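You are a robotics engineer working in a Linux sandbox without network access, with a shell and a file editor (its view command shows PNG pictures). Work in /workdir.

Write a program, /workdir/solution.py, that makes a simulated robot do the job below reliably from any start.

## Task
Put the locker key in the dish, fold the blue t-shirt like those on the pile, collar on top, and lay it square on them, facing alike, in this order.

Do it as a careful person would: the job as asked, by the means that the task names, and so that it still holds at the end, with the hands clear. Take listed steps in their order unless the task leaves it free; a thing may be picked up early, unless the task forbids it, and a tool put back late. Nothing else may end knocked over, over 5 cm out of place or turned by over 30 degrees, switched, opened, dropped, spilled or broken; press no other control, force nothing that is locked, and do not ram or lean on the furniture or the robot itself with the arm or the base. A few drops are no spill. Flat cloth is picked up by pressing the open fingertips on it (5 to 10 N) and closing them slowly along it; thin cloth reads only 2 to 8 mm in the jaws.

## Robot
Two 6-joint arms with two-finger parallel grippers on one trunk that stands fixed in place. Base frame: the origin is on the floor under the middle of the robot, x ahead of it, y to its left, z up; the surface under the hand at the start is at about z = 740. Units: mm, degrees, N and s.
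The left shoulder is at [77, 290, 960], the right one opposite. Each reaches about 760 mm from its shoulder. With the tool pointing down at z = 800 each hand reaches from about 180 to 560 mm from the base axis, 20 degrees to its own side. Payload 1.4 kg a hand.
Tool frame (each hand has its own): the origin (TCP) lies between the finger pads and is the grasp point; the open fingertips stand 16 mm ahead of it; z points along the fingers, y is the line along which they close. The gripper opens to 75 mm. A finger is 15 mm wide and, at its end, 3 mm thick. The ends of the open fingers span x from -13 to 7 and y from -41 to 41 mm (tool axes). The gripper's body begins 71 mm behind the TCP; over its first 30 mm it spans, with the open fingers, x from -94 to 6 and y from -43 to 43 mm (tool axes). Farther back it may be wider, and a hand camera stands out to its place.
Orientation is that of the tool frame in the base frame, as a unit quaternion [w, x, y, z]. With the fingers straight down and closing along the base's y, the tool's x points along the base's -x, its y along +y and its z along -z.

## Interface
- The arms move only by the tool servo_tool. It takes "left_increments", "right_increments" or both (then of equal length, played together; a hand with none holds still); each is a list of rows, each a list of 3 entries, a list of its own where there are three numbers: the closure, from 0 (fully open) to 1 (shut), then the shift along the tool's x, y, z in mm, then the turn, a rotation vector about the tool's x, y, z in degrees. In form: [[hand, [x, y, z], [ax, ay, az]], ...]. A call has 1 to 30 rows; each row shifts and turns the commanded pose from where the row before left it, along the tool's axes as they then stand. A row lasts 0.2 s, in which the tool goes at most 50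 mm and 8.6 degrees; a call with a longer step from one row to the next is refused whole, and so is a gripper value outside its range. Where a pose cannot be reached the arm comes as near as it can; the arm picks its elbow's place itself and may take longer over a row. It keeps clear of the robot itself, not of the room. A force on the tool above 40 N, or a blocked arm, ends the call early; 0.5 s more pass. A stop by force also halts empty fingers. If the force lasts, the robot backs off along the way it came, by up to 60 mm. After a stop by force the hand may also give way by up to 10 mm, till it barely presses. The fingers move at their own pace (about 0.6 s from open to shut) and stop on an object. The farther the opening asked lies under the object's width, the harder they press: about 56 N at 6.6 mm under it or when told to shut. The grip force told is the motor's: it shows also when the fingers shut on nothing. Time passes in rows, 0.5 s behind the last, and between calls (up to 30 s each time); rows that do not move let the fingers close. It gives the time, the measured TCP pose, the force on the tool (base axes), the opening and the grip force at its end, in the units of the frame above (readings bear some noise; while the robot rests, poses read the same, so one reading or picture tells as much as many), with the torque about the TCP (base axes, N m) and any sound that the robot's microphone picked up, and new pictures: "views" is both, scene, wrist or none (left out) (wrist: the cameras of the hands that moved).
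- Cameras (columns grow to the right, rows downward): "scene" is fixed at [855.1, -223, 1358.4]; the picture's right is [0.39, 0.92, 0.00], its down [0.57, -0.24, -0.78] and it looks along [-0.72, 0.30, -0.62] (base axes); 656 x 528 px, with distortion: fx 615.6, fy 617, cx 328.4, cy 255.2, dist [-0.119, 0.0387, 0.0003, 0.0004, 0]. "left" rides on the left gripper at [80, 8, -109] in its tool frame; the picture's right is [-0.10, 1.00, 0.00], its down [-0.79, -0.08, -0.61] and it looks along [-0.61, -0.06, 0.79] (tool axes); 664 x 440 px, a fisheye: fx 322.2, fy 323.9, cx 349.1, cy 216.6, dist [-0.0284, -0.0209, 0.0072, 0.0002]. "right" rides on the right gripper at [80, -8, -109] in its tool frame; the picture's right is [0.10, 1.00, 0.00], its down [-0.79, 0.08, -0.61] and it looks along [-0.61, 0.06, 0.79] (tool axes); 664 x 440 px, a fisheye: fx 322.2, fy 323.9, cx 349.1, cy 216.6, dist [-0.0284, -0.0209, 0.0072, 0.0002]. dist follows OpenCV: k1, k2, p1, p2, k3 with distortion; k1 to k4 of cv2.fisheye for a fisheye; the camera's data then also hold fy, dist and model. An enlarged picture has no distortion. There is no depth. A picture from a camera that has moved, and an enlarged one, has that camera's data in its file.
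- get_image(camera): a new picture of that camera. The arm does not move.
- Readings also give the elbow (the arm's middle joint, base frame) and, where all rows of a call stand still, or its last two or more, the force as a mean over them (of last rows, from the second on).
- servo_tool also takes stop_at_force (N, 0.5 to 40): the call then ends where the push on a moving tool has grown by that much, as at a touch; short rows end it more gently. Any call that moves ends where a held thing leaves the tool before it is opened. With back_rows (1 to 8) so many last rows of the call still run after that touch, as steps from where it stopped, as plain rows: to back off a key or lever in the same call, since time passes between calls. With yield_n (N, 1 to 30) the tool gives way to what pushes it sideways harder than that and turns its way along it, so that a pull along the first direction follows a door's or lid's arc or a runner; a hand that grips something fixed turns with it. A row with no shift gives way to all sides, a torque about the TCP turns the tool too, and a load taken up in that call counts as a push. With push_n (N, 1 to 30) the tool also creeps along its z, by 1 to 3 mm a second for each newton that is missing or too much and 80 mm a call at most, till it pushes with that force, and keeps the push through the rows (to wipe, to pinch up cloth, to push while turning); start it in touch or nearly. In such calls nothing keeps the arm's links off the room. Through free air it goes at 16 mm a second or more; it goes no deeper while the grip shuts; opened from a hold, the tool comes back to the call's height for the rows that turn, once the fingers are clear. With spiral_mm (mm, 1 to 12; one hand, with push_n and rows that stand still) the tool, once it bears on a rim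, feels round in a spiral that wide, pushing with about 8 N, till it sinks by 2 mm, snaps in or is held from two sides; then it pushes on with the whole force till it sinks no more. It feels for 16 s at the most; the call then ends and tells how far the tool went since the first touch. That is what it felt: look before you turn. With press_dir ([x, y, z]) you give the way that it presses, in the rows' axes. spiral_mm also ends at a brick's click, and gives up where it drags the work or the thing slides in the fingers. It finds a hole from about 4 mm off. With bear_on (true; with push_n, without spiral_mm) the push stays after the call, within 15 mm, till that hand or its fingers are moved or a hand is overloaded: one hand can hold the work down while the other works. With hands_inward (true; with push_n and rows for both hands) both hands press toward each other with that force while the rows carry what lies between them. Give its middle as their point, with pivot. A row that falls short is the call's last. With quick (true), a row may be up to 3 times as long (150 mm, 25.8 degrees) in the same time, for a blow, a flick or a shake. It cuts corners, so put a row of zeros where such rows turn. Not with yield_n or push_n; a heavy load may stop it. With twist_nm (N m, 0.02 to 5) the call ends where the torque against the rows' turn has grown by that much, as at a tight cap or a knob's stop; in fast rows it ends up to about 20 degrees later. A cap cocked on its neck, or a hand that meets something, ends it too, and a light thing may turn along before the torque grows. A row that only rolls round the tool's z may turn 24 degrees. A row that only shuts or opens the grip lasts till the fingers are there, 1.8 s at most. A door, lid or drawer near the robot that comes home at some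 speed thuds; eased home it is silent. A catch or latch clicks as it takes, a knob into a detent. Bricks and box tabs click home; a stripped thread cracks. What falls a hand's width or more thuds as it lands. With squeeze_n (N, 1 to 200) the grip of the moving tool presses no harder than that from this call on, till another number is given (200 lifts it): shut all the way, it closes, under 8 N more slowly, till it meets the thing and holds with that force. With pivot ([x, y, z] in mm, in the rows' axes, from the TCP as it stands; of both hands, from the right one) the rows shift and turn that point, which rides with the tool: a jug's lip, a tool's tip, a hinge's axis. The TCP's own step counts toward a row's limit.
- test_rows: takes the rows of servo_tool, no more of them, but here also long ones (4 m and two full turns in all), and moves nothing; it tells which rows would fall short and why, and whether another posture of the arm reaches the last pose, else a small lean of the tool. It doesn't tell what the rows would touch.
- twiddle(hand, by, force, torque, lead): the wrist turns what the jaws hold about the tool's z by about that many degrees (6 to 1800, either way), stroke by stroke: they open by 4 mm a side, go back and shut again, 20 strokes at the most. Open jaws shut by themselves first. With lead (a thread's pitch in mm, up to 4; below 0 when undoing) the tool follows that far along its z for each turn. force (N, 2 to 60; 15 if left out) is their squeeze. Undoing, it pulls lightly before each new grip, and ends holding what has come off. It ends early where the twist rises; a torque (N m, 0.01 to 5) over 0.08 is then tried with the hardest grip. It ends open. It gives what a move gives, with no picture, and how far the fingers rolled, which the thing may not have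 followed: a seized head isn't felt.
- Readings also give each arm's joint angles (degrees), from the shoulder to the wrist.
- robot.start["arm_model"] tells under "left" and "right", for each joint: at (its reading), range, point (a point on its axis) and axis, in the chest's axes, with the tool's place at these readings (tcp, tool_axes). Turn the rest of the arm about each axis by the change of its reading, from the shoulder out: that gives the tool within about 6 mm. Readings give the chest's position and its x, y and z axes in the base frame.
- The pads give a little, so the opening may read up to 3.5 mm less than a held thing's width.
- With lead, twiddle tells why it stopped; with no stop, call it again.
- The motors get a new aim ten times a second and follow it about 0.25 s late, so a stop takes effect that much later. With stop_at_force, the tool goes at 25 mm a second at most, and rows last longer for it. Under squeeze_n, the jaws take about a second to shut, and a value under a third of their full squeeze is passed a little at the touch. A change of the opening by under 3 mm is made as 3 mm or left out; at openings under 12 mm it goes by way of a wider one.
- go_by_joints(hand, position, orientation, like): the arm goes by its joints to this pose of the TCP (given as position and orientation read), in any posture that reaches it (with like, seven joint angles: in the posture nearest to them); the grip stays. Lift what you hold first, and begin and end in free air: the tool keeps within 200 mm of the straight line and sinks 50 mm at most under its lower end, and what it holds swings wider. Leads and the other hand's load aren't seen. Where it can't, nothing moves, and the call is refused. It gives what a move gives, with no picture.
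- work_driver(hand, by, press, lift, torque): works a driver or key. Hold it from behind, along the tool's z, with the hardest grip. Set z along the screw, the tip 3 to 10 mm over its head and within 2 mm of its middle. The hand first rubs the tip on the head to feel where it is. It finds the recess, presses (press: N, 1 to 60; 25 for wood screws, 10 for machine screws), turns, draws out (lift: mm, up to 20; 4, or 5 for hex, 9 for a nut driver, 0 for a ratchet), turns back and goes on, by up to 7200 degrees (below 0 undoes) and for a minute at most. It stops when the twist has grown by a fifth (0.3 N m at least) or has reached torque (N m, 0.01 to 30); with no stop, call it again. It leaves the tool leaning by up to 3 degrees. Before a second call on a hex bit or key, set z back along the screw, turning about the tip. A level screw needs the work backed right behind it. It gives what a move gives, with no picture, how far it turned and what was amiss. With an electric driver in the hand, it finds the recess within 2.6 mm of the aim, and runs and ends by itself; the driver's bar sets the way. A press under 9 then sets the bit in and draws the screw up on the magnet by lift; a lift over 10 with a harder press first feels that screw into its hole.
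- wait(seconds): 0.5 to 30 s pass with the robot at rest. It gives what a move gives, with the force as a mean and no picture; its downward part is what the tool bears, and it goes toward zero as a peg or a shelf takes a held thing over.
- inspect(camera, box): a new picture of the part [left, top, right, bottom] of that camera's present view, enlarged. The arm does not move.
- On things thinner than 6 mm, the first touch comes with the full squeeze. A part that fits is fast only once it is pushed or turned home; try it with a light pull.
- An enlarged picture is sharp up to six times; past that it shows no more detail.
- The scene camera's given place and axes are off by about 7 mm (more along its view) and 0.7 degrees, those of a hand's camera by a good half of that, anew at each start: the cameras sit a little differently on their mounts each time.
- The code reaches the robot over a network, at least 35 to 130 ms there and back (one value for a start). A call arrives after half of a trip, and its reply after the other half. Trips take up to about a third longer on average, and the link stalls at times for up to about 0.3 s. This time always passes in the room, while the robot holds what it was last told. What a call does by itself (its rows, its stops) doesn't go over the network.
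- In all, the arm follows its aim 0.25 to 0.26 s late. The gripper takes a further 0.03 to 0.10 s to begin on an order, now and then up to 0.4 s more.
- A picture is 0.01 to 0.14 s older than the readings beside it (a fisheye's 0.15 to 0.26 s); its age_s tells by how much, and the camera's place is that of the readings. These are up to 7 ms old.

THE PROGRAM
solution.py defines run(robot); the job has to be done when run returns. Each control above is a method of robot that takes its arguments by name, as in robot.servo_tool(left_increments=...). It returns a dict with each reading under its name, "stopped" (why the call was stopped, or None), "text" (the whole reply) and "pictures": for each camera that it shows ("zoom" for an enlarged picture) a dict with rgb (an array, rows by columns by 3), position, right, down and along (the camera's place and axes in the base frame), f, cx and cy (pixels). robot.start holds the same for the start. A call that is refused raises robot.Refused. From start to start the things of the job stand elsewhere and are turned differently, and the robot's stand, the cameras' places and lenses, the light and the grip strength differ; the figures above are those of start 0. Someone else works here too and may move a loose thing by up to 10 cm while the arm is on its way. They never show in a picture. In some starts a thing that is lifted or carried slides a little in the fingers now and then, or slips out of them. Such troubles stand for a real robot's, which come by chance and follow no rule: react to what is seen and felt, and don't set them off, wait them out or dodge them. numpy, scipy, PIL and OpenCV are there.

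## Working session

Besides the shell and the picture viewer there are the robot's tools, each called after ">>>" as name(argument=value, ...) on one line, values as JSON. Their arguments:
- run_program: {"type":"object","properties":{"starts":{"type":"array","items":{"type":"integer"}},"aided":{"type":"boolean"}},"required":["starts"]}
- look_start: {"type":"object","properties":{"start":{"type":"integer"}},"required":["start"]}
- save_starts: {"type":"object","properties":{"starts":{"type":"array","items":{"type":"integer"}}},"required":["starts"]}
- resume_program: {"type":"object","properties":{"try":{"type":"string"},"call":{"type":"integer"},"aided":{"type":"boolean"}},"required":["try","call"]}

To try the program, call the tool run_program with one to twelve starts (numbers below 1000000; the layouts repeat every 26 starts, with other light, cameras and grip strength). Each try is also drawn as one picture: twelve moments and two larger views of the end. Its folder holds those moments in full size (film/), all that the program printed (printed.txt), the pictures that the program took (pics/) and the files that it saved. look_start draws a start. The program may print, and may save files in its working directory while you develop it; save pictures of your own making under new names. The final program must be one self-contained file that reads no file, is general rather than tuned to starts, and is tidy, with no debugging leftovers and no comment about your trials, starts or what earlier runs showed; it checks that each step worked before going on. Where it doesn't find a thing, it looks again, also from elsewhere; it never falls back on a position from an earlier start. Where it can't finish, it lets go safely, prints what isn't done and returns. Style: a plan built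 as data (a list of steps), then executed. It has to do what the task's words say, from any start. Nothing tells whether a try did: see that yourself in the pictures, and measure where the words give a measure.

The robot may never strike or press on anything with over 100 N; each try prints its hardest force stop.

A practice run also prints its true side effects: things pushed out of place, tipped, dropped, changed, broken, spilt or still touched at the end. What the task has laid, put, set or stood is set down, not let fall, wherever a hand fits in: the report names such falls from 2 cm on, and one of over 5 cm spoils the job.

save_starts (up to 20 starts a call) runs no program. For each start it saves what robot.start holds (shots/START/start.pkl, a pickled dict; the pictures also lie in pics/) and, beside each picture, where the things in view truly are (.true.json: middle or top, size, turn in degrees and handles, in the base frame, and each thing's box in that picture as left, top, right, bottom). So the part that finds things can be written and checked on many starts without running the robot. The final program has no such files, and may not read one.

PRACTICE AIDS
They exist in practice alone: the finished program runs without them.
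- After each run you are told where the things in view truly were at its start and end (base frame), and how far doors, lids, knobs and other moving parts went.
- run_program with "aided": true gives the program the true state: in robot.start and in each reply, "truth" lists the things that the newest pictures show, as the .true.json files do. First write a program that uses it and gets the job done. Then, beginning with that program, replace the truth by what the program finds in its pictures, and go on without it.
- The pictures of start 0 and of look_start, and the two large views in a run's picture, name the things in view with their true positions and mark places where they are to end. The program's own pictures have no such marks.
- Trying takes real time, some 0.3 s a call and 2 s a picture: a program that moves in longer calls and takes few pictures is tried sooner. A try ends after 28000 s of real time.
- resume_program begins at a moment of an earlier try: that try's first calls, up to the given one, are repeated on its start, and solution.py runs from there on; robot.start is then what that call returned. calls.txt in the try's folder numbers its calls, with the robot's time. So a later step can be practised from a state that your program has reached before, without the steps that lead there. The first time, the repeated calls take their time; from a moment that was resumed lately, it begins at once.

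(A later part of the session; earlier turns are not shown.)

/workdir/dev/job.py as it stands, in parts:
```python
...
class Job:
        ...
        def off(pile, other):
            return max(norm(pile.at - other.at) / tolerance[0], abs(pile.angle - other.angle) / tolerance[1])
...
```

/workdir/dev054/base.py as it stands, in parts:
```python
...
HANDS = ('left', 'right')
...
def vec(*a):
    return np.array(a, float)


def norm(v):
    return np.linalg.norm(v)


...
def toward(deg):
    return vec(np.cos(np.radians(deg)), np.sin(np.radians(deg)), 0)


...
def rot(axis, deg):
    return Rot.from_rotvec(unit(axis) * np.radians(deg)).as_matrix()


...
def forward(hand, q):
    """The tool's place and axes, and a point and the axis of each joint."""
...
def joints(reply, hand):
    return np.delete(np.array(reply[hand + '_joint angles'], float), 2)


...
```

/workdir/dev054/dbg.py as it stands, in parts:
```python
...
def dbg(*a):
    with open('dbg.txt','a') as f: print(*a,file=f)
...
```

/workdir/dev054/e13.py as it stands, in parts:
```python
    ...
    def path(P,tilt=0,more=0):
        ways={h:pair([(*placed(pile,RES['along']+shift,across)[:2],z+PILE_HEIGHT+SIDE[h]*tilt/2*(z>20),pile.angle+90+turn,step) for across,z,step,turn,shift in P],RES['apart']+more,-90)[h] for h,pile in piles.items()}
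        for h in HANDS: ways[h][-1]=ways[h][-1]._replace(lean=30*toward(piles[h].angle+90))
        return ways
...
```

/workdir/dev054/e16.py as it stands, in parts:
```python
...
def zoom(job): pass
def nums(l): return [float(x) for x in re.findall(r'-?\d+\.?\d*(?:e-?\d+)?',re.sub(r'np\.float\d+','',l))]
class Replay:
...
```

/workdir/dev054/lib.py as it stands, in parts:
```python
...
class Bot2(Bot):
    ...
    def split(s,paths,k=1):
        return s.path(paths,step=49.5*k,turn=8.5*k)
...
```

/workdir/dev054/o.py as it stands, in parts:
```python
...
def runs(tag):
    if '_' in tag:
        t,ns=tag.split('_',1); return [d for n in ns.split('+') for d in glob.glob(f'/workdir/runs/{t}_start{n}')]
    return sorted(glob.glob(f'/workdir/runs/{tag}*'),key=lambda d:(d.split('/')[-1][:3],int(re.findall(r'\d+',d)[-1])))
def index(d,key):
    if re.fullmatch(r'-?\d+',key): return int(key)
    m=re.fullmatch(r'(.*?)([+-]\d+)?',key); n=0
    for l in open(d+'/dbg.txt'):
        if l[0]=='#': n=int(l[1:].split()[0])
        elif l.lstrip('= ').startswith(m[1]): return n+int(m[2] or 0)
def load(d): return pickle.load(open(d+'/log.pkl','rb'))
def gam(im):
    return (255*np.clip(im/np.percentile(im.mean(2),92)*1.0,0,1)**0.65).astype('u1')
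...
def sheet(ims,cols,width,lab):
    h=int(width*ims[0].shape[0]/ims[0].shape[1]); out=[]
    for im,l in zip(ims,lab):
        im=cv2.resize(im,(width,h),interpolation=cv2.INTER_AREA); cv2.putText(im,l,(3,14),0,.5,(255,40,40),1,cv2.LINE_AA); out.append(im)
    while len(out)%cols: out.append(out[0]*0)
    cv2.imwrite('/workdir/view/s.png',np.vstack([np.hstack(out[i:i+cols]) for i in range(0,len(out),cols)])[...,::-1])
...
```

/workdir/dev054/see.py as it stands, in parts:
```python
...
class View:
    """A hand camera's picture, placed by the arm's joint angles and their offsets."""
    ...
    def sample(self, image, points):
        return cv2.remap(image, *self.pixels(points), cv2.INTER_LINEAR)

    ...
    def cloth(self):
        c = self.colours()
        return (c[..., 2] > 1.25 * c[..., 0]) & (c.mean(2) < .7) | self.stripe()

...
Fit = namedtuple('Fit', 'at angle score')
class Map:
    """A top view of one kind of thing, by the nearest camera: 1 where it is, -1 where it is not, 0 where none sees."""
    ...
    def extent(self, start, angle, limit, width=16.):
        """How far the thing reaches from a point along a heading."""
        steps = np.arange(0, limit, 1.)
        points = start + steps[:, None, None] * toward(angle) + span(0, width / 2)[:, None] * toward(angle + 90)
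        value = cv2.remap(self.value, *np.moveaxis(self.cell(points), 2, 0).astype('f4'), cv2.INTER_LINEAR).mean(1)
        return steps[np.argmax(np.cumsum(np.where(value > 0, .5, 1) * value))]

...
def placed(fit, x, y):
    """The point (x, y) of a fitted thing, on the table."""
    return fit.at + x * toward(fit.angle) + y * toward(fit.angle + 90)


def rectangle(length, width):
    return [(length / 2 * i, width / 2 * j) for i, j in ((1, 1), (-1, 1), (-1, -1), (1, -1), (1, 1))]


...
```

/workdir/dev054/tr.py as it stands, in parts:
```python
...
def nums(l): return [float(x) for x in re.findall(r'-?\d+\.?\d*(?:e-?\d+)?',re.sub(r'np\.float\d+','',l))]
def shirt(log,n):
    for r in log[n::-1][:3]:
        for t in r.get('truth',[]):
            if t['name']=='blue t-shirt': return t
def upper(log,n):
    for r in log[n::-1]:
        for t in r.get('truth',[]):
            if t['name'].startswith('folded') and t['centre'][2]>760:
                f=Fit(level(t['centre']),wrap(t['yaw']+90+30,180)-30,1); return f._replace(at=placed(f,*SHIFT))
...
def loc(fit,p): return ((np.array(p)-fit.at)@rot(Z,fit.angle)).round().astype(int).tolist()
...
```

View /workdir/view/s.png

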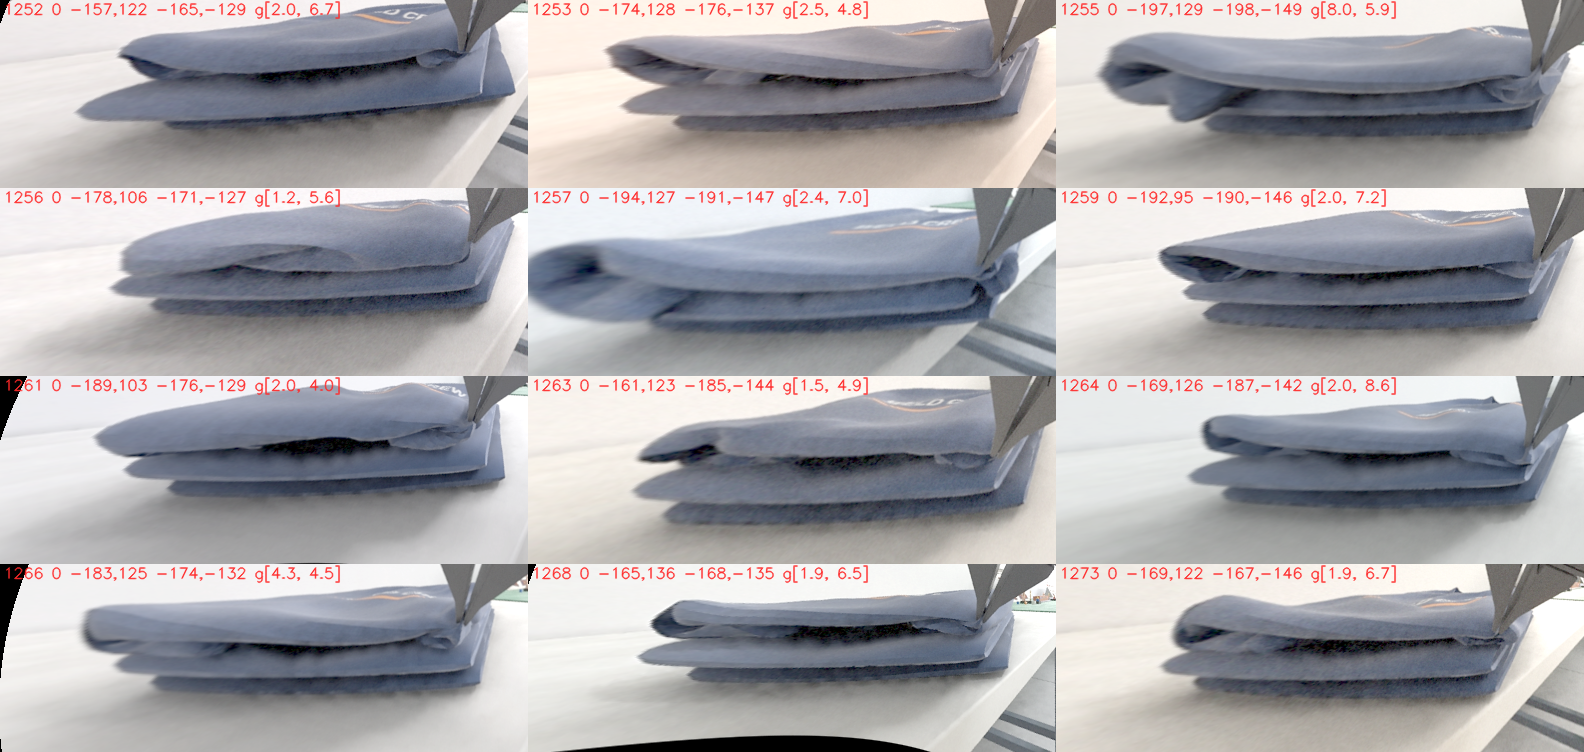

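```bash
cd /workdir && cat > /tmp/hm.py <<'E'
import sys; sys.path.insert(0,'/workdir/dev')
from tr import *
rows=[]; ims=[]; lab=[]
def believed(d):
    S=[]
    for l in open(d+'/dbg.txt'):
        if l.startswith('mark'): m=nums(l); S=[]
        if l.startswith('sight'): S.append(nums(l))
    a=np.mean([m[3]]+[s[3] for s in S]); return {h:Fit(vec(*s[:3])+47*toward(a),a,1) for h,s in zip(('right','left'),S)}
for d in runs(sys.argv[1]):
    log=load(d); off=log[-1]['offsets']; pile=upper(log,index(d,'mark')); B=believed(d)
    for k in range(4):
        n=index(d,'lay %d'%k)
        if n is None: continue
        t=shirt(log,n); c=np.array([loc(pile,p)[:2] for p in t['corners']])
        f=dict(st=int(d[-4:]),k=k,nx=loc(pile,t['neck'])[0],ny=loc(pile,t['neck'])[1])
        for q,v in dict(RL=(-1,1),RR=(-1,-1),FR=(1,-1),FL=(1,1)).items(): f[q+'x'],f[q+'y']=c[np.argmax(c@v)]
        w=View(log[n],'left',off['left']); P=B['left']
        xs,zs=np.meshgrid(np.arange(-230,-90,1.),np.arange(0,100,1.))
        m=w.sample(w.cloth().astype('f4'),placed(P,0,128)+xs[...,None]*toward(P.angle)+zs[...,None]*Z)
        e=-90-m.sum(1); f['eS']=e[48:80].min(); f['eP']=e[20:36].min(); f['e0']=e[2:12].min(); f['eall']=e.min()
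        w=View(log[n],'right',off['right']); P=B['right']; top=Map([w],height=50.)
        for y in (-60,0,60,100): f['F%d'%y]=60+top.extent(placed(P,60,y),P.angle,160)
        for x in (0,60,110): f['L%d'%x]=60+top.extent(placed(P,x,60),P.angle+90,200)
        m=(top.value>0)&(np.linalg.norm(top.points-P.at,axis=2)<330); q=((top.points[m]-P.at)@rot(Z,P.angle))[:,:2]; f['cx'],f['cy']=q[np.argmax(q@(1,1))]; f['cd']=(q@(1,1)).max()
        st=Map([w],View.stripe,72.); q=((st.points[st.value>0]-P.at)@rot(Z,P.angle))[:,:2]; q=q[(abs(q[:,0]+47)<60)&(abs(q[:,1])<140)]
        f['sx'],f['sy']=(q[q[:,1]>np.percentile(q[:,1],70)].mean(0)[0],q[:,1].max()) if len(q)>5 else (-47,80)
        for h in HANDS:
            p,R=forward(h,joints(log[n],h)+off[h])[:2]; f[h[0]+'x'],f[h[0]+'y'],_=loc(B[h],p+12*R[:,2])
        rows.append(f)
        if k==0:
            xs,ys=np.meshgrid(np.arange(220,-120,-1.),np.arange(220,-200,-1.),indexing='ij')
            im=w.sample(gam(w.rgb),P.at+xs[...,None]*toward(P.angle)+ys[...,None]*toward(P.angle+90)+50*Z)
            for x,y in list(c)+[loc(pile,t['neck'])[:2]]: cv2.circle(im,(int(220-y),int(220-x)),3,(255,0,0),-1)
            cv2.rectangle(im,(220-136,220-176),(220+136,400),(255,255,0)); ims.append(im); lab.append(d[-4:])
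pickle.dump(rows,open('/tmp/hm.pkl','wb')); sheet(ims,4,400,lab)
E
python3 /tmp/hm.py 055; cat > /tmp/hm2.py <<'E'
import numpy as np, itertools, pickle
np.set_printoptions(precision=2,suppress=True,linewidth=160)
O=pickle.load(open('/tmp/hm.pkl','rb')); C={k:np.array([o[k] for o in O],float) for k in O[0]}; n=len(O)
C['S']=(C['RLx']+C['FLx'])/2; C['W']=(C['RLy']+C['FLy'])/2; C['rel']=C['eS']-C['eP']; C['rel0']=C['eS']-C['e0']
def loo(t,fs):
    A=np.c_[np.ones(n),*[C[f]-C[f].mean() for f in fs]]; e=np.zeros(n)
    for s in set(C['st']):
        m=C['st']==s; e[m]=C[t][m]-A[m]@np.linalg.lstsq(A[~m],C[t][~m],rcond=None)[0]
    return e.std(),np.linalg.lstsq(A,C[t],rcond=None)[0]
F='eS eP e0 eall rel rel0 F-60 F0 F60 F100 L0 L60 L110 cx cy cd sx sy lx ly rx ry'.split()
print({f:(int(C[f].mean()),round(float(C[f].std()),1)) for f in F})
for t in 'S RLx FLx W RLy FLy RRx RRy FRx FRy nx'.split():
    s=''
    for k in (1,2):
        for e,fs in sorted((loo(t,fs)[0],fs) for fs in itertools.combinations(F,k))[:2]: s+=' | %.1f %s'%(e,' '.join('%s%+.2f'%x for x in zip(fs,loo(t,fs)[1][1:])))
    print(t,C[t].mean().round(),C[t].std().round(1),s)
E
python3 /tmp/hm2.py
```

```text
{'eS': (-166, 16.3), 'eP': (-170, 10.2), 'e0': (-154, 8.5), 'eall': (-173, 11.9), 'rel': (3, 12.2), 'rel0': (-12, 12.3), 'F-60': (107, 10.3), 'F0': (141, 10.1), 'F60': (173, 13.3), 'F100': (175, 19.0), 'L0': (168, 49.7), 'L60': (185, 24.7), 'L110': (180, 24.1), 'cx': (164, 22.2), 'cy': (165, 24.9), 'cd': (329, 32.1), 'sx': (-43, 8.1), 'sy': (82, 12.7), 'lx': (-170, 6.6), 'ly': (-133, 4.5), 'rx': (111, 10.2), 'ry': (-122, 1.9)}
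S -10.0 15.0  | 9.7 rel+0.99 | 11.0 rel0+0.92 | 7.6 rel+0.74 F100+0.35 | 8.0 rel+0.72 F60+0.50
RLx -173.0 17.5  | 10.6 rel+1.18 | 12.6 rel0+1.07 | 9.3 eS+0.83 ly+1.75 | 10.4 rel+1.02 F100+0.23
FLx 154.0 14.9  | 10.3 F60+0.86 | 10.3 F100+0.61 | 8.9 rel+0.46 F100+0.47 | 9.3 F0-0.60 F60+1.16
W 120.0 10.6  | 9.8 cx-0.27 | 10.5 F100-0.26 | 9.6 cx-0.29 sx+0.25 | 9.7 rel0-0.21 cx-0.23
RLy 117.0 12.9  | 13.2 cx-0.24 | 13.3 F100-0.24 | 12.9 L0-0.05 cx-0.27 | 13.0 L110-0.09 cx-0.24
FLy 122.0 10.8  | 9.4 cx-0.31 | 10.3 rel0-0.43 | 9.1 cx-0.32 sx+0.25 | 9.2 rel0-0.27 cx-0.25
RRx -178.0 11.3  | 10.2 ly+1.50 | 10.2 F60+0.52 | 7.9 F60+0.45 ly+1.30 | 8.1 lx+0.95 ly+2.01
RRy -139.0 8.0  | 5.9 cd+0.18 | 6.2 F100+0.30 | 4.4 cd+0.13 ly+0.92 | 4.8 F100+0.21 ly+0.94
FRx 137.0 7.3  | 6.4 F0+0.46 | 6.5 L0-0.09 | 5.1 F0+0.39 L0-0.07 | 5.3 L0-0.07 rx+0.37
FRy -126.0 7.9  | 7.4 ry+2.22 | 8.5 sy-0.27 | 6.8 L60-0.11 ry+2.32 | 6.9 sy-0.17 ry+1.80
nx 155.0 8.2  | 7.2 ly+1.14 | 7.5 sx+0.59 | 6.1 rel+0.29 ly+0.88 | 6.1 sx+0.66 sy+0.27
```

View /workdir/view/s.png

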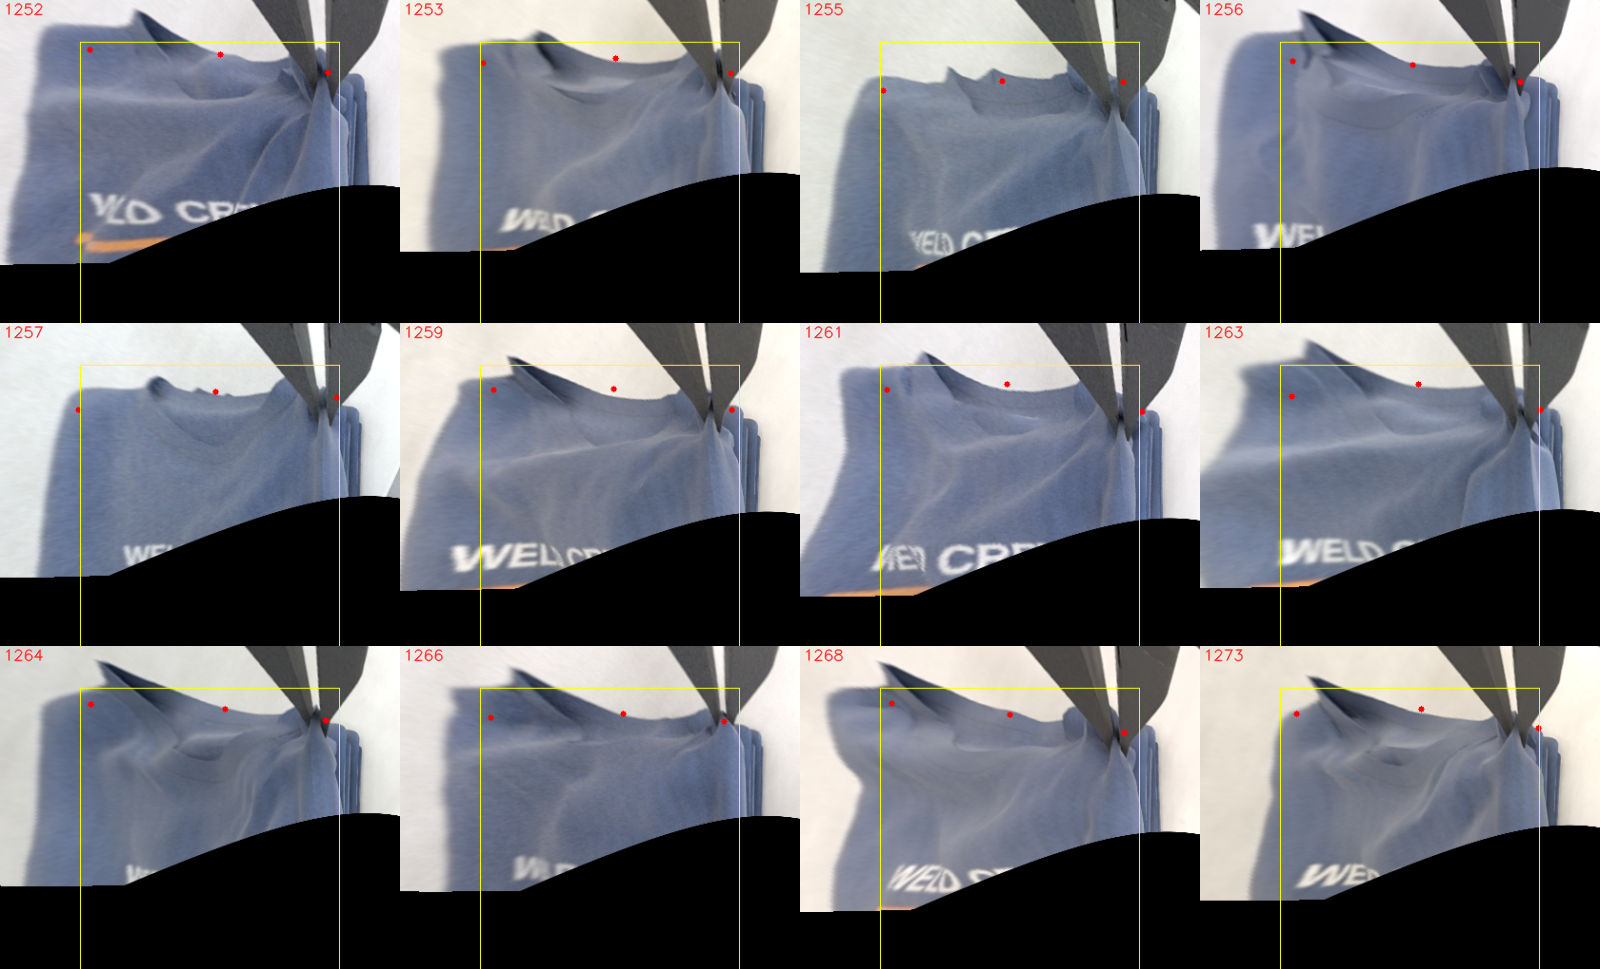

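```bash
cd /workdir && python3 - <<'E'
s=open('/tmp/hm.py').read()
s=s.replace("        st=Map([w],View.stripe,72.)","""        cam=(w.at-P.at)@rot(Z,P.angle); f['az']=cam[0]+(f['cx']-cam[0])*(128-cam[1])/(f['cy']-cam[1])
        for nm,v in (('az2',(.6,1)),('az3',(1,1.3))):
            e=q[np.argmax(q@v)]; f[nm]=cam[0]+(e[0]-cam[0])*(128-cam[1])/(e[1]-cam[1])
        xs,zs=np.meshgrid(np.arange(80,260,1.),np.arange(0,100,1.))
        m=w.sample(w.cloth().astype('f4'),placed(P,0,128)+xs[...,None]*toward(P.angle)+zs[...,None]*Z); e=80+m.sum(1)
        for z in (40,50,55,60): f['v%d'%z]=e[z]
        st=Map([w],View.stripe,72.)""")
open('/tmp/hm.py','w').write(s)
s=open('/tmp/hm2.py').read().replace("F='eS","F='az az2 az3 v40 v50 v55 v60 eS").replace("for k in (1,2):","for k in (1,2,3):").replace("'S RLx FLx W RLy FLy RRx RRy FRx FRy nx'","'S RLx FLx'")
open('/tmp/hm2.py','w').write(s+"""
for r in O:
    if r['k'] in (0,2): print(r['st'],r['k'],'RL',r['RLx'],r['RLy'],'FL',r['FLx'],r['FLy'],'|',*(int(r[k]) for k in 'eS eP e0 az az2 az3'.split()))
""")
E
python3 /tmp/hm.py 055; python3 /tmp/hm2.py
```

```text
{'az': (151, 21.7), 'az2': (141, 20.7), 'az3': (147, 23.0), 'v40': (189, 20.4), 'v50': (173, 19.4), 'v55': (163, 24.0), 'v60': (143, 32.7), 'eS': (-166, 16.3), 'eP': (-170, 10.2), 'e0': (-154, 8.5), 'eall': (-173, 11.9), 'rel': (3, 12.2), 'rel0': (-12, 12.3), 'F-60': (107, 10.3), 'F0': (141, 10.1), 'F60': (173, 13.3), 'F100': (175, 19.0), 'L0': (168, 49.7), 'L60': (185, 24.7), 'L110': (180, 24.1), 'cx': (164, 22.2), 'cy': (165, 24.9), 'cd': (329, 32.1), 'sx': (-43, 8.1), 'sy': (82, 12.7), 'lx': (-170, 6.6), 'ly': (-133, 4.5), 'rx': (111, 10.2), 'ry': (-122, 1.9)}
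S -10.0 15.0  | 9.7 rel+0.99 | 11.0 rel0+0.92 | 7.6 rel+0.74 F100+0.35 | 7.6 v40+0.33 rel+0.73 | 6.6 rel+0.62 F60+0.51 ly+0.75 | 7.1 v55+0.24 eS+0.59 ly+1.16
RLx -173.0 17.5  | 10.6 rel+1.18 | 12.6 rel0+1.07 | 9.3 eS+0.83 ly+1.75 | 10.3 v40+0.22 rel+1.00 | 8.3 v60+0.13 eS+0.80 ly+1.44 | 8.8 v55+0.14 eS+0.79 ly+1.51
FLx 154.0 14.9  | 10.3 F60+0.86 | 10.3 F100+0.61 | 8.9 rel+0.46 F100+0.47 | 9.1 v40+0.44 rel+0.45 | 8.5 v50+0.32 rel+0.35 F60+0.37 | 8.5 F60+0.69 L0-0.09 L110+0.18
1252 0 RL -157 122 FL 168 126 | -169 -182 -152 169 157 169
1252 2 RL -123 131 FL 187 114 | -142 -182 -151 189 119 189
1253 0 RL -174 128 FL 154 133 | -173 -175 -158 147 147 147
1253 2 RL -154 116 FL 174 121 | -158 -175 -159 167 167 167
1255 0 RL -197 129 FL 125 133 | -186 -164 -149 124 124 124
1255 2 RL -195 120 FL 139 115 | -186 -173 -152 144 136 136
1256 0 RL -178 106 FL 156 123 | -171 -173 -160 161 149 149
1256 2 RL -163 89 FL 176 89 | -159 -173 -160 185 178 178
1257 0 RL -194 127 FL 129 138 | -174 -169 -146 140 135 135
1257 2 RL -179 128 FL 140 126 | -161 -154 -142 155 155 155
1259 0 RL -192 95 FL 150 122 | -172 -163 -155 145 145 145
1259 2 RL -197 77 FL 170 103 | -164 -163 -155 181 150 168
1261 0 RL -189 103 FL 150 129 | -193 -181 -165 150 150 150
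1261 2 RL -168 104 FL 163 114 | -169 -181 -165 164 150 164
1263 0 RL -161 123 FL 143 124 | -156 -158 -148 150 150 150
1263 2 RL -165 99 FL 160 110 | -137 -158 -148 162 143 143
1264 0 RL -169 126 FL 159 125 | -155 -161 -148 142 142 142
1264 2 RL -138 123 FL 177 110 | -136 -162 -149 154 147 147
1266 0 RL -183 125 FL 145 125 | -182 -172 -157 159 159 159
1266 2 RL -178 110 FL 169 95 | -169 -171 -157 190 190 190
1268 0 RL -165 136 FL 160 124 | -170 -165 -152 142 142 142
1268 2 RL -157 113 FL 170 116 | -151 -168 -152 152 140 152
1273 0 RL -169 122 FL 149 119 | -149 -153 -140 199 140 199
1273 2 RL -154 111 FL 158 112 | -130 -153 -140 149 149 149
```

```bash
cd /workdir && for t in $(seq -f %03g 30 55); do d=$(ls -d runs/${t}_* 2>/dev/null | head -1); [ -z "$d" ] && continue; echo "$t $(grep -ho 'PINCH_INSET = [0-9.]*' $d/solution.py | head -1) $(grep -h 'left=.*rear' $d/solution.py | tail -1 | sed 's/^ *//' | cut -c1-110)"; python3 - <<E
import glob,re
G=[]
for d in sorted(glob.glob('/workdir/runs/${t}_*')):
    try: L=open(d+'/dbg.txt').read().split('\n')
    except: continue
    k=[i for i,l in enumerate(L) if l.startswith('reach')]
    if k:
        g=[l for l in L[k[-1]:] if l.startswith('gaps')]
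        if g: G.append(re.findall(r'\d+\.\d',g[0])[0])
print('     ',' '.join(G))
E
done
```

```text
030  grasps = self.take((dict(left=Way(rear, roll - a, .25, lean * toward(roll - a)),
      
031  grasps = self.take((dict(left=Way(rear, roll - a, .25, lean * toward(roll - a)),
      
032  grasps = self.take((dict(left=Way(rear, roll - a, .25, lean * toward(roll - a)),
      
033  grasps = self.take((dict(left=Way(rear, roll - a, .25, lean * toward(roll - a)),
      
034  grasps = self.take((dict(left=Way(rear, roll - a, .25, lean * toward(roll - a)),
      
035  grasps = self.take((dict(left=Way(rear, roll - a, .25, lean * toward(roll - a)),
      5.5 6.7 5.0 4.4 7.8 0.0 3.8 4.5 6.2 5.5 4.6
036 PINCH_INSET = 10. grasps = self.take((dict(left=Way(rear, roll - a, .25, lean * toward(roll - a)),
      5.0 4.0 6.7 5.6 3.8 4.2 3.6 6.5 5.6 4.0
037 PINCH_INSET = 10. grasps = self.take((dict(left=Way(rear, roll - a, .25, lean * toward(roll - a)),
      0.0 5.7 9.0 4.4 5.6 0.2 4.2 7.8 7.6 6.1 7.4
038 PINCH_INSET = 10. self.take((dict(left=Way(rear, roll - a, .25, lean * toward(roll - a)),
      4.2 8.0 6.7 0.0 5.8 4.1 7.6 2.3 8.7 5.9 4.4 6.2
039 PINCH_INSET = 10. self.take((dict(left=Way(rear, roll - a, .25, lean * toward(roll - a)),
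      4.1
040 PINCH_INSET = 10. self.take((dict(left=Way(rear, roll - a, .25, lean * toward(roll - a)),
      4.1
041 PINCH_INSET = 10. self.take((dict(left=Way(rear, roll - a, .25, lean * toward(roll - a)),
      4.1
042 PINCH_INSET = 10. self.take((dict(left=Way(rear, roll - a, .25, lean * toward(roll - a)),
      4.1
043 PINCH_INSET = 10. self.take((dict(left=Way(rear, roll - a + V.get('rroll',0), V.get('rgrip',.25), lean * toward(roll - a + V.get
      3.6
044 PINCH_INSET = 10. self.take((dict(left=Way(rear, roll - a + V.get('rroll',0), V.get('rgrip',.25), lean * toward(roll - a + V.get
      6.6
045 PINCH_INSET = 10. self.take((dict(left=Way(rear, roll - a + V.get('rroll',0), V.get('rgrip',.25), lean * toward(roll - a + V.get
      5.6
046 PINCH_INSET = 10. self.take((dict(left=Way(rear, roll - a + V.get('rroll',0), V.get('rgrip',.25), lean * toward(roll - a + V.get
      6.1
047 PINCH_INSET = 42. self.take((dict(left=Way(rear, roll - a, .25, lean * toward(roll - a)),
      8.0 5.3 8.1 5.8 8.5 5.8 6.3 8.0 3.4 5.3 5.2 6.0
048 PINCH_INSET = 42. self.take((dict(left=Way(rear, roll - a, .25, lean * toward(roll - a)),
      4.1
049 PINCH_INSET = 42. self.take((dict(left=Way(rear, roll - a, V.get('rgrip', .25), lean * toward(roll - a)),
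      3.1
050 PINCH_INSET = 42. self.take((dict(left=Way(rear, roll - a, V.get('rgrip', .25), lean * toward(roll - a)),
      4.2
051 PINCH_INSET = 12. self.take((dict(left=Way(rear, roll - a, .5, lean * toward(roll - a)),
      5.0 2.3 3.1 2.0 2.1 3.7 2.6 1.5 5.3 2.2 1.9 2.0
052 PINCH_INSET = 12. self.take((dict(left=Way(rear, roll - a, .5, lean * toward(roll - a)),
      2.3 2.0 2.1 2.0 3.5 1.9 4.8 3.3 3.0 2.5 1.6 3.9
053 PINCH_INSET = 12. self.take((dict(left=Way(rear, roll - a, .5, lean * toward(roll - a)),
      3.0 3.4 5.0 2.0 2.2 4.7 2.2 1.6 2.1 2.3 2.2 2.2
054 PINCH_INSET = 12. self.take((dict(left=Way(rear, roll - a, .5, lean * toward(roll - a)),
      2.5 2.2 3.2 2.1 2.0 4.0 4.2 6.8 1.9 1.9 4.4 2.1
055 PINCH_INSET = 12. self.take((dict(left=Way(rear, roll - a, .5, lean * toward(roll - a)),
      2.0 2.5 8.0 1.2 2.4 2.0 2.0 1.5 2.0 4.3 1.9 0.0
```

```bash
cd /workdir && for t in 043 044 045 046 049 050; do echo "== $t"; d=$(ls -d runs/${t}_* | head -1); ls -d runs/${t}_* | tr '\n' ' '; grep -n "^V *=\|^VAR\|V.update\|V=" $d/solution.py | cut -c1-330 | tail -3; python3 dev/tr.py $t f 2>&1 | tail -6; done; for t in 038 047 051; do python3 dev/tr.py $t f | grep -v laid0; done
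```

```text
== 043
runs/043_start1260 1306:V={'ease':.6}
1349:    V.update(OPT)
  File "/workdir/dev/tr.py", line 18, in <module>
    log=load(d); pile=None; name=d.split('start')[-1]
  File "/workdir/dev/o.py", line 13, in load
    def load(d): return pickle.load(open(d+'/log.pkl','rb'))
                                    ~~~~^^^^^^^^^^^^^^^^^^^
FileNotFoundError: [Errno 2] No such file or directory: '/workdir/runs/043_start1260/log.pkl'
== 044
runs/044_start1260 1306:V={'ease':.6}
1349:    V.update(OPT)
1260 laid -141,177 -148,-156 141,-137 167,140 | neck 161,-6,43 | top 46 hem 151,114
== 045
runs/045_start1260 1306:V={'ease':.6}
1349:    V.update(OPT)
1260 laid -159,146 -174,-135 139,-141 156,132 | neck 161,-7,41 | top 47 hem 141,123
== 046
runs/046_start1260 1306:V={'ease':.6}
1349:    V.update(OPT)
1260 laid -166,146 -168,-125 137,-143 158,133 | neck 159,-9,41 | top 42 hem 142,118
== 049
runs/049_start1260 1311:V={'ease':.6}
1354:    V.update(OPT)
1260 laid -151,143 -176,-112 140,-148 173,122 | neck 168,-13,41 | top 37 hem 152,115
== 050
runs/050_start1260 1311:V={'ease':.6}
1354:    V.update(OPT)
1260 laid -165,158 -170,-127 137,-145 154,124 | neck 157,-3,41 | top 44 hem 128,104
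1249 laid -199,127 -172,-142 135,-141 149,136 | neck 165,8,41 | top 47 hem 81,104
1251 laid -192,117 -168,-150 142,-154 172,133 | neck 175,1,41 | top 39 hem 71,95
1252 laid -157,134 -157,-126 154,-151 157,152 | neck 174,-7,41 | top 50 hem 146,131
1257 laid -196,129 -184,-153 140,-152 150,133 | neck 167,-10,41 | top 48 hem 73,87
1258 laid -185,152 -179,-130 142,-142 110,151 | neck 147,1,41 | top 46 hem 98,115
1260 laid -130,153 -172,-129 139,-144 157,127 | neck 164,-8,41 | top 54 hem 142,116
1262 laid -137,151 -166,-129 149,-146 158,139 | neck 169,-7,41 | top 50 hem 132,138
1263 laid -174,120 -175,-133 143,-144 169,119 | neck 174,-3,41 | top 42 hem 75,116
1268 laid -170,168 -175,-128 137,-147 155,129 | neck 156,-7,46 | top 40 hem 122,125
1270 laid -168,129 -177,-138 137,-142 144,136 | neck 157,-8,41 | top 50 hem 102,126
1274 laid -178,144 -170,-134 134,-142 142,136 | neck 153,-3,41 | top 46 hem 82,95
1276 laid -147,115 -168,-131 142,-160 164,142 | neck 174,-6,41 | top 60 hem 97,95
1249 laid -153,115 -164,-162 144,-148 173,139 | neck 177,-6,41 | top 49 hem 104,84
1251 laid -175,113 -178,-141 158,-133 175,128 | neck 171,-9,41 | top 44 hem 102,104
1252 laid -135,107 -158,-122 149,-146 160,147 | neck 173,6,42 | top 48 hem 171,126
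1257 laid -176,123 -175,-162 145,-152 156,140 | neck 167,-20,41 | top 44 hem 99,117
1258 laid -174,128 -181,-134 131,-150 158,127 | neck 155,-10,41 | top 39 hem 139,118
1260 laid -132,141 -175,-121 151,-133 143,153 | neck 168,-14,41 | top 57 hem 136,125
1262 laid -130,140 -177,-124 135,-143 159,132 | neck 154,0,46 | top 57 hem 151,122
1263 laid -170,120 -173,-154 136,-154 160,120 | neck 162,-13,41 | top 52 hem 97,95
1268 laid -135,142 -160,-115 143,-151 182,123 | neck 168,-12,44 | top 44 hem 184,121
1270 laid -167,131 -179,-136 123,-151 143,119 | neck 143,-6,44 | top 55 hem 98,126
1274 laid -163,129 -170,-130 133,-145 152,139 | neck 153,-10,41 | top 52 hem 138,115
1276 laid -155,148 -177,-134 145,-141 153,151 | neck 148,-14,41 | top 46 hem 121,92
1249 laid -164,108 -172,-150 146,-138 185,112 | neck 172,-31,42 | top 43 hem 113,79
1251 laid -170,110 -180,-137 147,-148 173,117 | neck 184,-7,41 | top 47 hem 127,74
1252 laid -157,127 -168,-132 142,-146 150,136 | neck 169,3,41 | top 49 hem 147,100
1257 laid -187,115 -179,-139 146,-138 168,119 | neck 175,-7,41 | top 44 hem 78,118
1258 laid -158,127 -169,-136 139,-143 170,109 | neck 169,-10,44 | top 41 hem 137,125
1260 laid -152,132 -174,-130 141,-142 171,107 | neck 173,-18,45 | top 41 hem 152,130
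1262 laid -166,125 -159,-138 150,-147 164,127 | neck 157,-5,43 | top 48 hem 150,114
1263 laid -161,116 -172,-143 142,-147 167,106 | neck 176,-6,41 | top 45 hem 122,95
1268 laid -169,116 -170,-138 143,-148 148,120 | neck 160,-13,41 | top 51 hem 127,107
1270 laid -146,135 -177,-127 126,-149 175,105 | neck 163,-11,54 | top 44 hem 162,132
1274 laid -165,111 -170,-132 138,-153 181,101 | neck 173,-15,43 | top 40 hem 128,140
1276 laid -152,110 -165,-126 140,-146 175,125 | neck 177,-11,41 | top 43 hem 138,85
```

```bash
cd /workdir && cat >> /tmp/hl2.py <<'E'
print()
C['avg']=(C['len']+C['back']+206)/2; C['m']=C['avg']+C['tM']; print('now',C['avg'].mean(),C['avg'].std(),C['tM'].mean(),(C['tM']-C['sx']).mean())
for fs in (['sx'],['sx','F110'],['sx','side'],['sx','F110','side'],['sx','F0'],['sx','F-110'],['sx','F0','side'],['sx','front'],['sx','F110','front','side']): print(fs,loo('m',fs))
C['dsh']=C['hmL']-C['hmR']; C['dt']=C['tR']-C['tL']; print(np.round(np.sort(C['dsh'])))
E
python3 /tmp/hl2.py | tail -14
```

```text
    19.3 ('sy', 'gL', 'hz') [-197.04   -1.23   -6.77   -0.09]

now 338.1354166666667 8.796299875121104 470.4063118821311 -134.5683512864341
['sx'] (np.float64(7.025117507103614), array([808.54,   0.46]))
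['sx', 'F110'] (np.float64(7.21779023601023), array([808.54,   0.53,  -0.06]))
['sx', 'side'] (np.float64(6.372437908108083), array([808.54,   0.43,   0.53]))
['sx', 'F110', 'side'] (np.float64(6.524500995236312), array([808.54,   0.51,  -0.06,   0.54]))
['sx', 'F0'] (np.float64(7.1745997573087426), array([808.54,   0.57,  -0.1 ]))
['sx', 'F-110'] (np.float64(7.067852674375186), array([808.54,   0.56,  -0.11]))
['sx', 'F0', 'side'] (np.float64(6.537055014931681), array([808.54,   0.52,  -0.07,   0.53]))
['sx', 'front'] (np.float64(6.6737271777660405), array([808.54,   0.46,  -0.06]))
['sx', 'F110', 'front', 'side'] (np.float64(6.286141175395185), array([808.54,   0.54,  -0.09,  -0.05,   0.45]))
[-54. -41. -34. -27. -26. -18. -16. -12. -12. -11. -11.  -8.  -6.  -3.  -1.   0.   1.   1.   1.   2.   3.   3.   4.   9.  11.  14.  14.  17.  18.  18.  24.
  24.  28.  30.  32.  35.  36.  37.  38.  39.  40.  42.  47.  52.  57.  59.  66.  72.]
```

```bash
cd /workdir && cat > /tmp/hl3.py <<'E'
exec(open('/tmp/hl2.py').read().split("print({f")[0])
import re,glob
def nums(l): return [float(x) for x in re.findall(r'-?\d+\.?\d*(?:e-?\d+)?',re.sub(r'np\.float\d+','',l))]
sk=[]
for o in O:
    L=open('/workdir/runs/%03d_start%d/dbg.txt'%(o['run'],o['st'])).read().split('\n')
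    h=nums([l for l in L if l.startswith('half ')][0]); c=nums([l for l in L if l.startswith('close')][0])
    sk.append((np.degrees(np.arctan2(c[6]-c[1],c[5]-c[0]))-h[5],h[3]-h[5]))
C['skew'],C['sc']=np.array(sk).T; C['dsh']=np.clip(C['hmL']-C['hmR'],-70,70); C['used']=np.degrees(np.arctan2(C['tR']-C['tL'],C['tLy']-C['tRy'])); C['ds']=np.clip(C['shL']-C['shR'],-40,40)
C['dF']=C['F-170']-C['F170']; C['dF1']=C['F-110']-C['F110']
print(np.corrcoef([C[k] for k in ('skew','sc','dsh','ds')]))
for r in (52,53,54,55): m=C['run']==r; print(r,[(k,C[k][m].mean().round(1),C[k][m].std().round(1)) for k in ('skew','sc','dsh','ds','used','cmd')])
V='sx sy sa sw front side F-170 F-110 F0 F110 F170 dF dF1'.split()
C['comb']=(C['skew']+C['sc']+C['dsh']/15.)/3
for t in ('skew','sc','dsh','comb'):
    print(t,C[t].mean().round(1),C[t].std().round(1))
    for k in (1,2,3):
        for s,fs in sorted((loo(t,('cmd',)+fs)[0],fs) for fs in itertools.combinations(V,k))[:2]: print('   ',round(s,2),fs,loo(t,('cmd',)+fs)[1])
E
python3 /tmp/hl3.py
```

```text
[[ 1.    0.75  0.59 -0.49]
 [ 0.75  1.    0.75 -0.62]
 [ 0.59  0.75  1.   -0.29]
 [-0.49 -0.62 -0.29  1.  ]]
52 [('skew', np.float64(3.0), np.float64(2.9)), ('sc', np.float64(1.3), np.float64(1.2)), ('dsh', np.float64(22.8), np.float64(25.1)), ('ds', np.float64(0.9), np.float64(15.4)), ('used', np.float64(3.4), np.float64(2.4)), ('cmd', np.float64(3.4), np.float64(2.4))]
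53 [('skew', np.float64(-0.5), np.float64(4.1)), ('sc', np.float64(-1.0), np.float64(1.8)), ('dsh', np.float64(8.4), np.float64(32.5)), ('ds', np.float64(6.7), np.float64(19.6)), ('used', np.float64(4.9), np.float64(2.8)), ('cmd', np.float64(5.0), np.float64(2.9))]
54 [('skew', np.float64(-0.1), np.float64(4.7)), ('sc', np.float64(-0.3), np.float64(3.4)), ('dsh', np.float64(12.9), np.float64(31.0)), ('ds', np.float64(5.8), np.float64(19.2)), ('used', np.float64(4.2), np.float64(2.7)), ('cmd', np.float64(4.0), np.float64(2.7))]
55 [('skew', np.float64(-0.5), np.float64(3.3)), ('sc', np.float64(-0.9), np.float64(1.4)), ('dsh', np.float64(5.2), np.float64(17.8)), ('ds', np.float64(7.2), np.float64(13.3)), ('used', np.float64(3.1), np.float64(3.1)), ('cmd', np.float64(3.0), np.float64(3.2))]
skew 0.5 4.1
    3.93 ('front',) [ 0.46 -0.23 -0.04]
    4.16 ('sa',) [ 0.46 -0.71  0.69]
    3.75 ('sy', 'front') [ 0.46 -0.64  0.14 -0.04]
    3.8 ('sx', 'front') [ 0.46 -0.06 -0.1  -0.04]
    3.64 ('sx', 'front', 'side') [ 0.46  0.13 -0.12 -0.04  0.22]
    3.65 ('sx', 'front', 'F-110') [ 0.46 -0.25 -0.17 -0.04  0.11]
sc -0.2 2.3
    2.01 ('sy',) [-0.22 -0.65  0.11]
    2.06 ('side',) [-0.22 -0.24  0.16]
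    1.87 ('sy', 'side') [-0.22 -0.53  0.09  0.13]
    1.9 ('sy', 'sa') [-0.22 -0.86  0.09  0.36]
    1.85 ('sx', 'sy', 'side') [-0.22 -0.42 -0.04  0.08  0.15]
    1.86 ('sy', 'sa', 'F-110') [-0.22 -1.03  0.1   0.36  0.05]
dsh 12.3 28.0
    26.34 ('sy',) [12.33 -6.25  1.32]
    27.66 ('sa',) [12.33 -5.62  4.41]
    25.72 ('sy', 'sa') [12.33 -8.25  1.18  3.31]
    25.87 ('sy', 'side') [12.33 -5.31  1.21  1.05]
    25.29 ('sx', 'sy', 'side') [12.33 -3.6  -0.59  1.05  1.35]
    25.68 ('sx', 'sy', 'sa') [12.33 -7.31 -0.41  1.09  3.39]
comb 0.4 2.5
    2.35 ('sy',) [ 0.35 -0.56  0.11]
    2.4 ('sa',) [ 0.35 -0.58  0.48]
    2.22 ('sy', 'front') [ 0.35 -0.57  0.11 -0.02]
    2.23 ('sy', 'side') [ 0.35 -0.44  0.1   0.14]
    2.13 ('sx', 'sy', 'side') [ 0.35 -0.25 -0.06  0.08  0.17]
    2.13 ('sx', 'side', 'F-110') [ 0.35 -0.12 -0.13  0.18  0.07]
```

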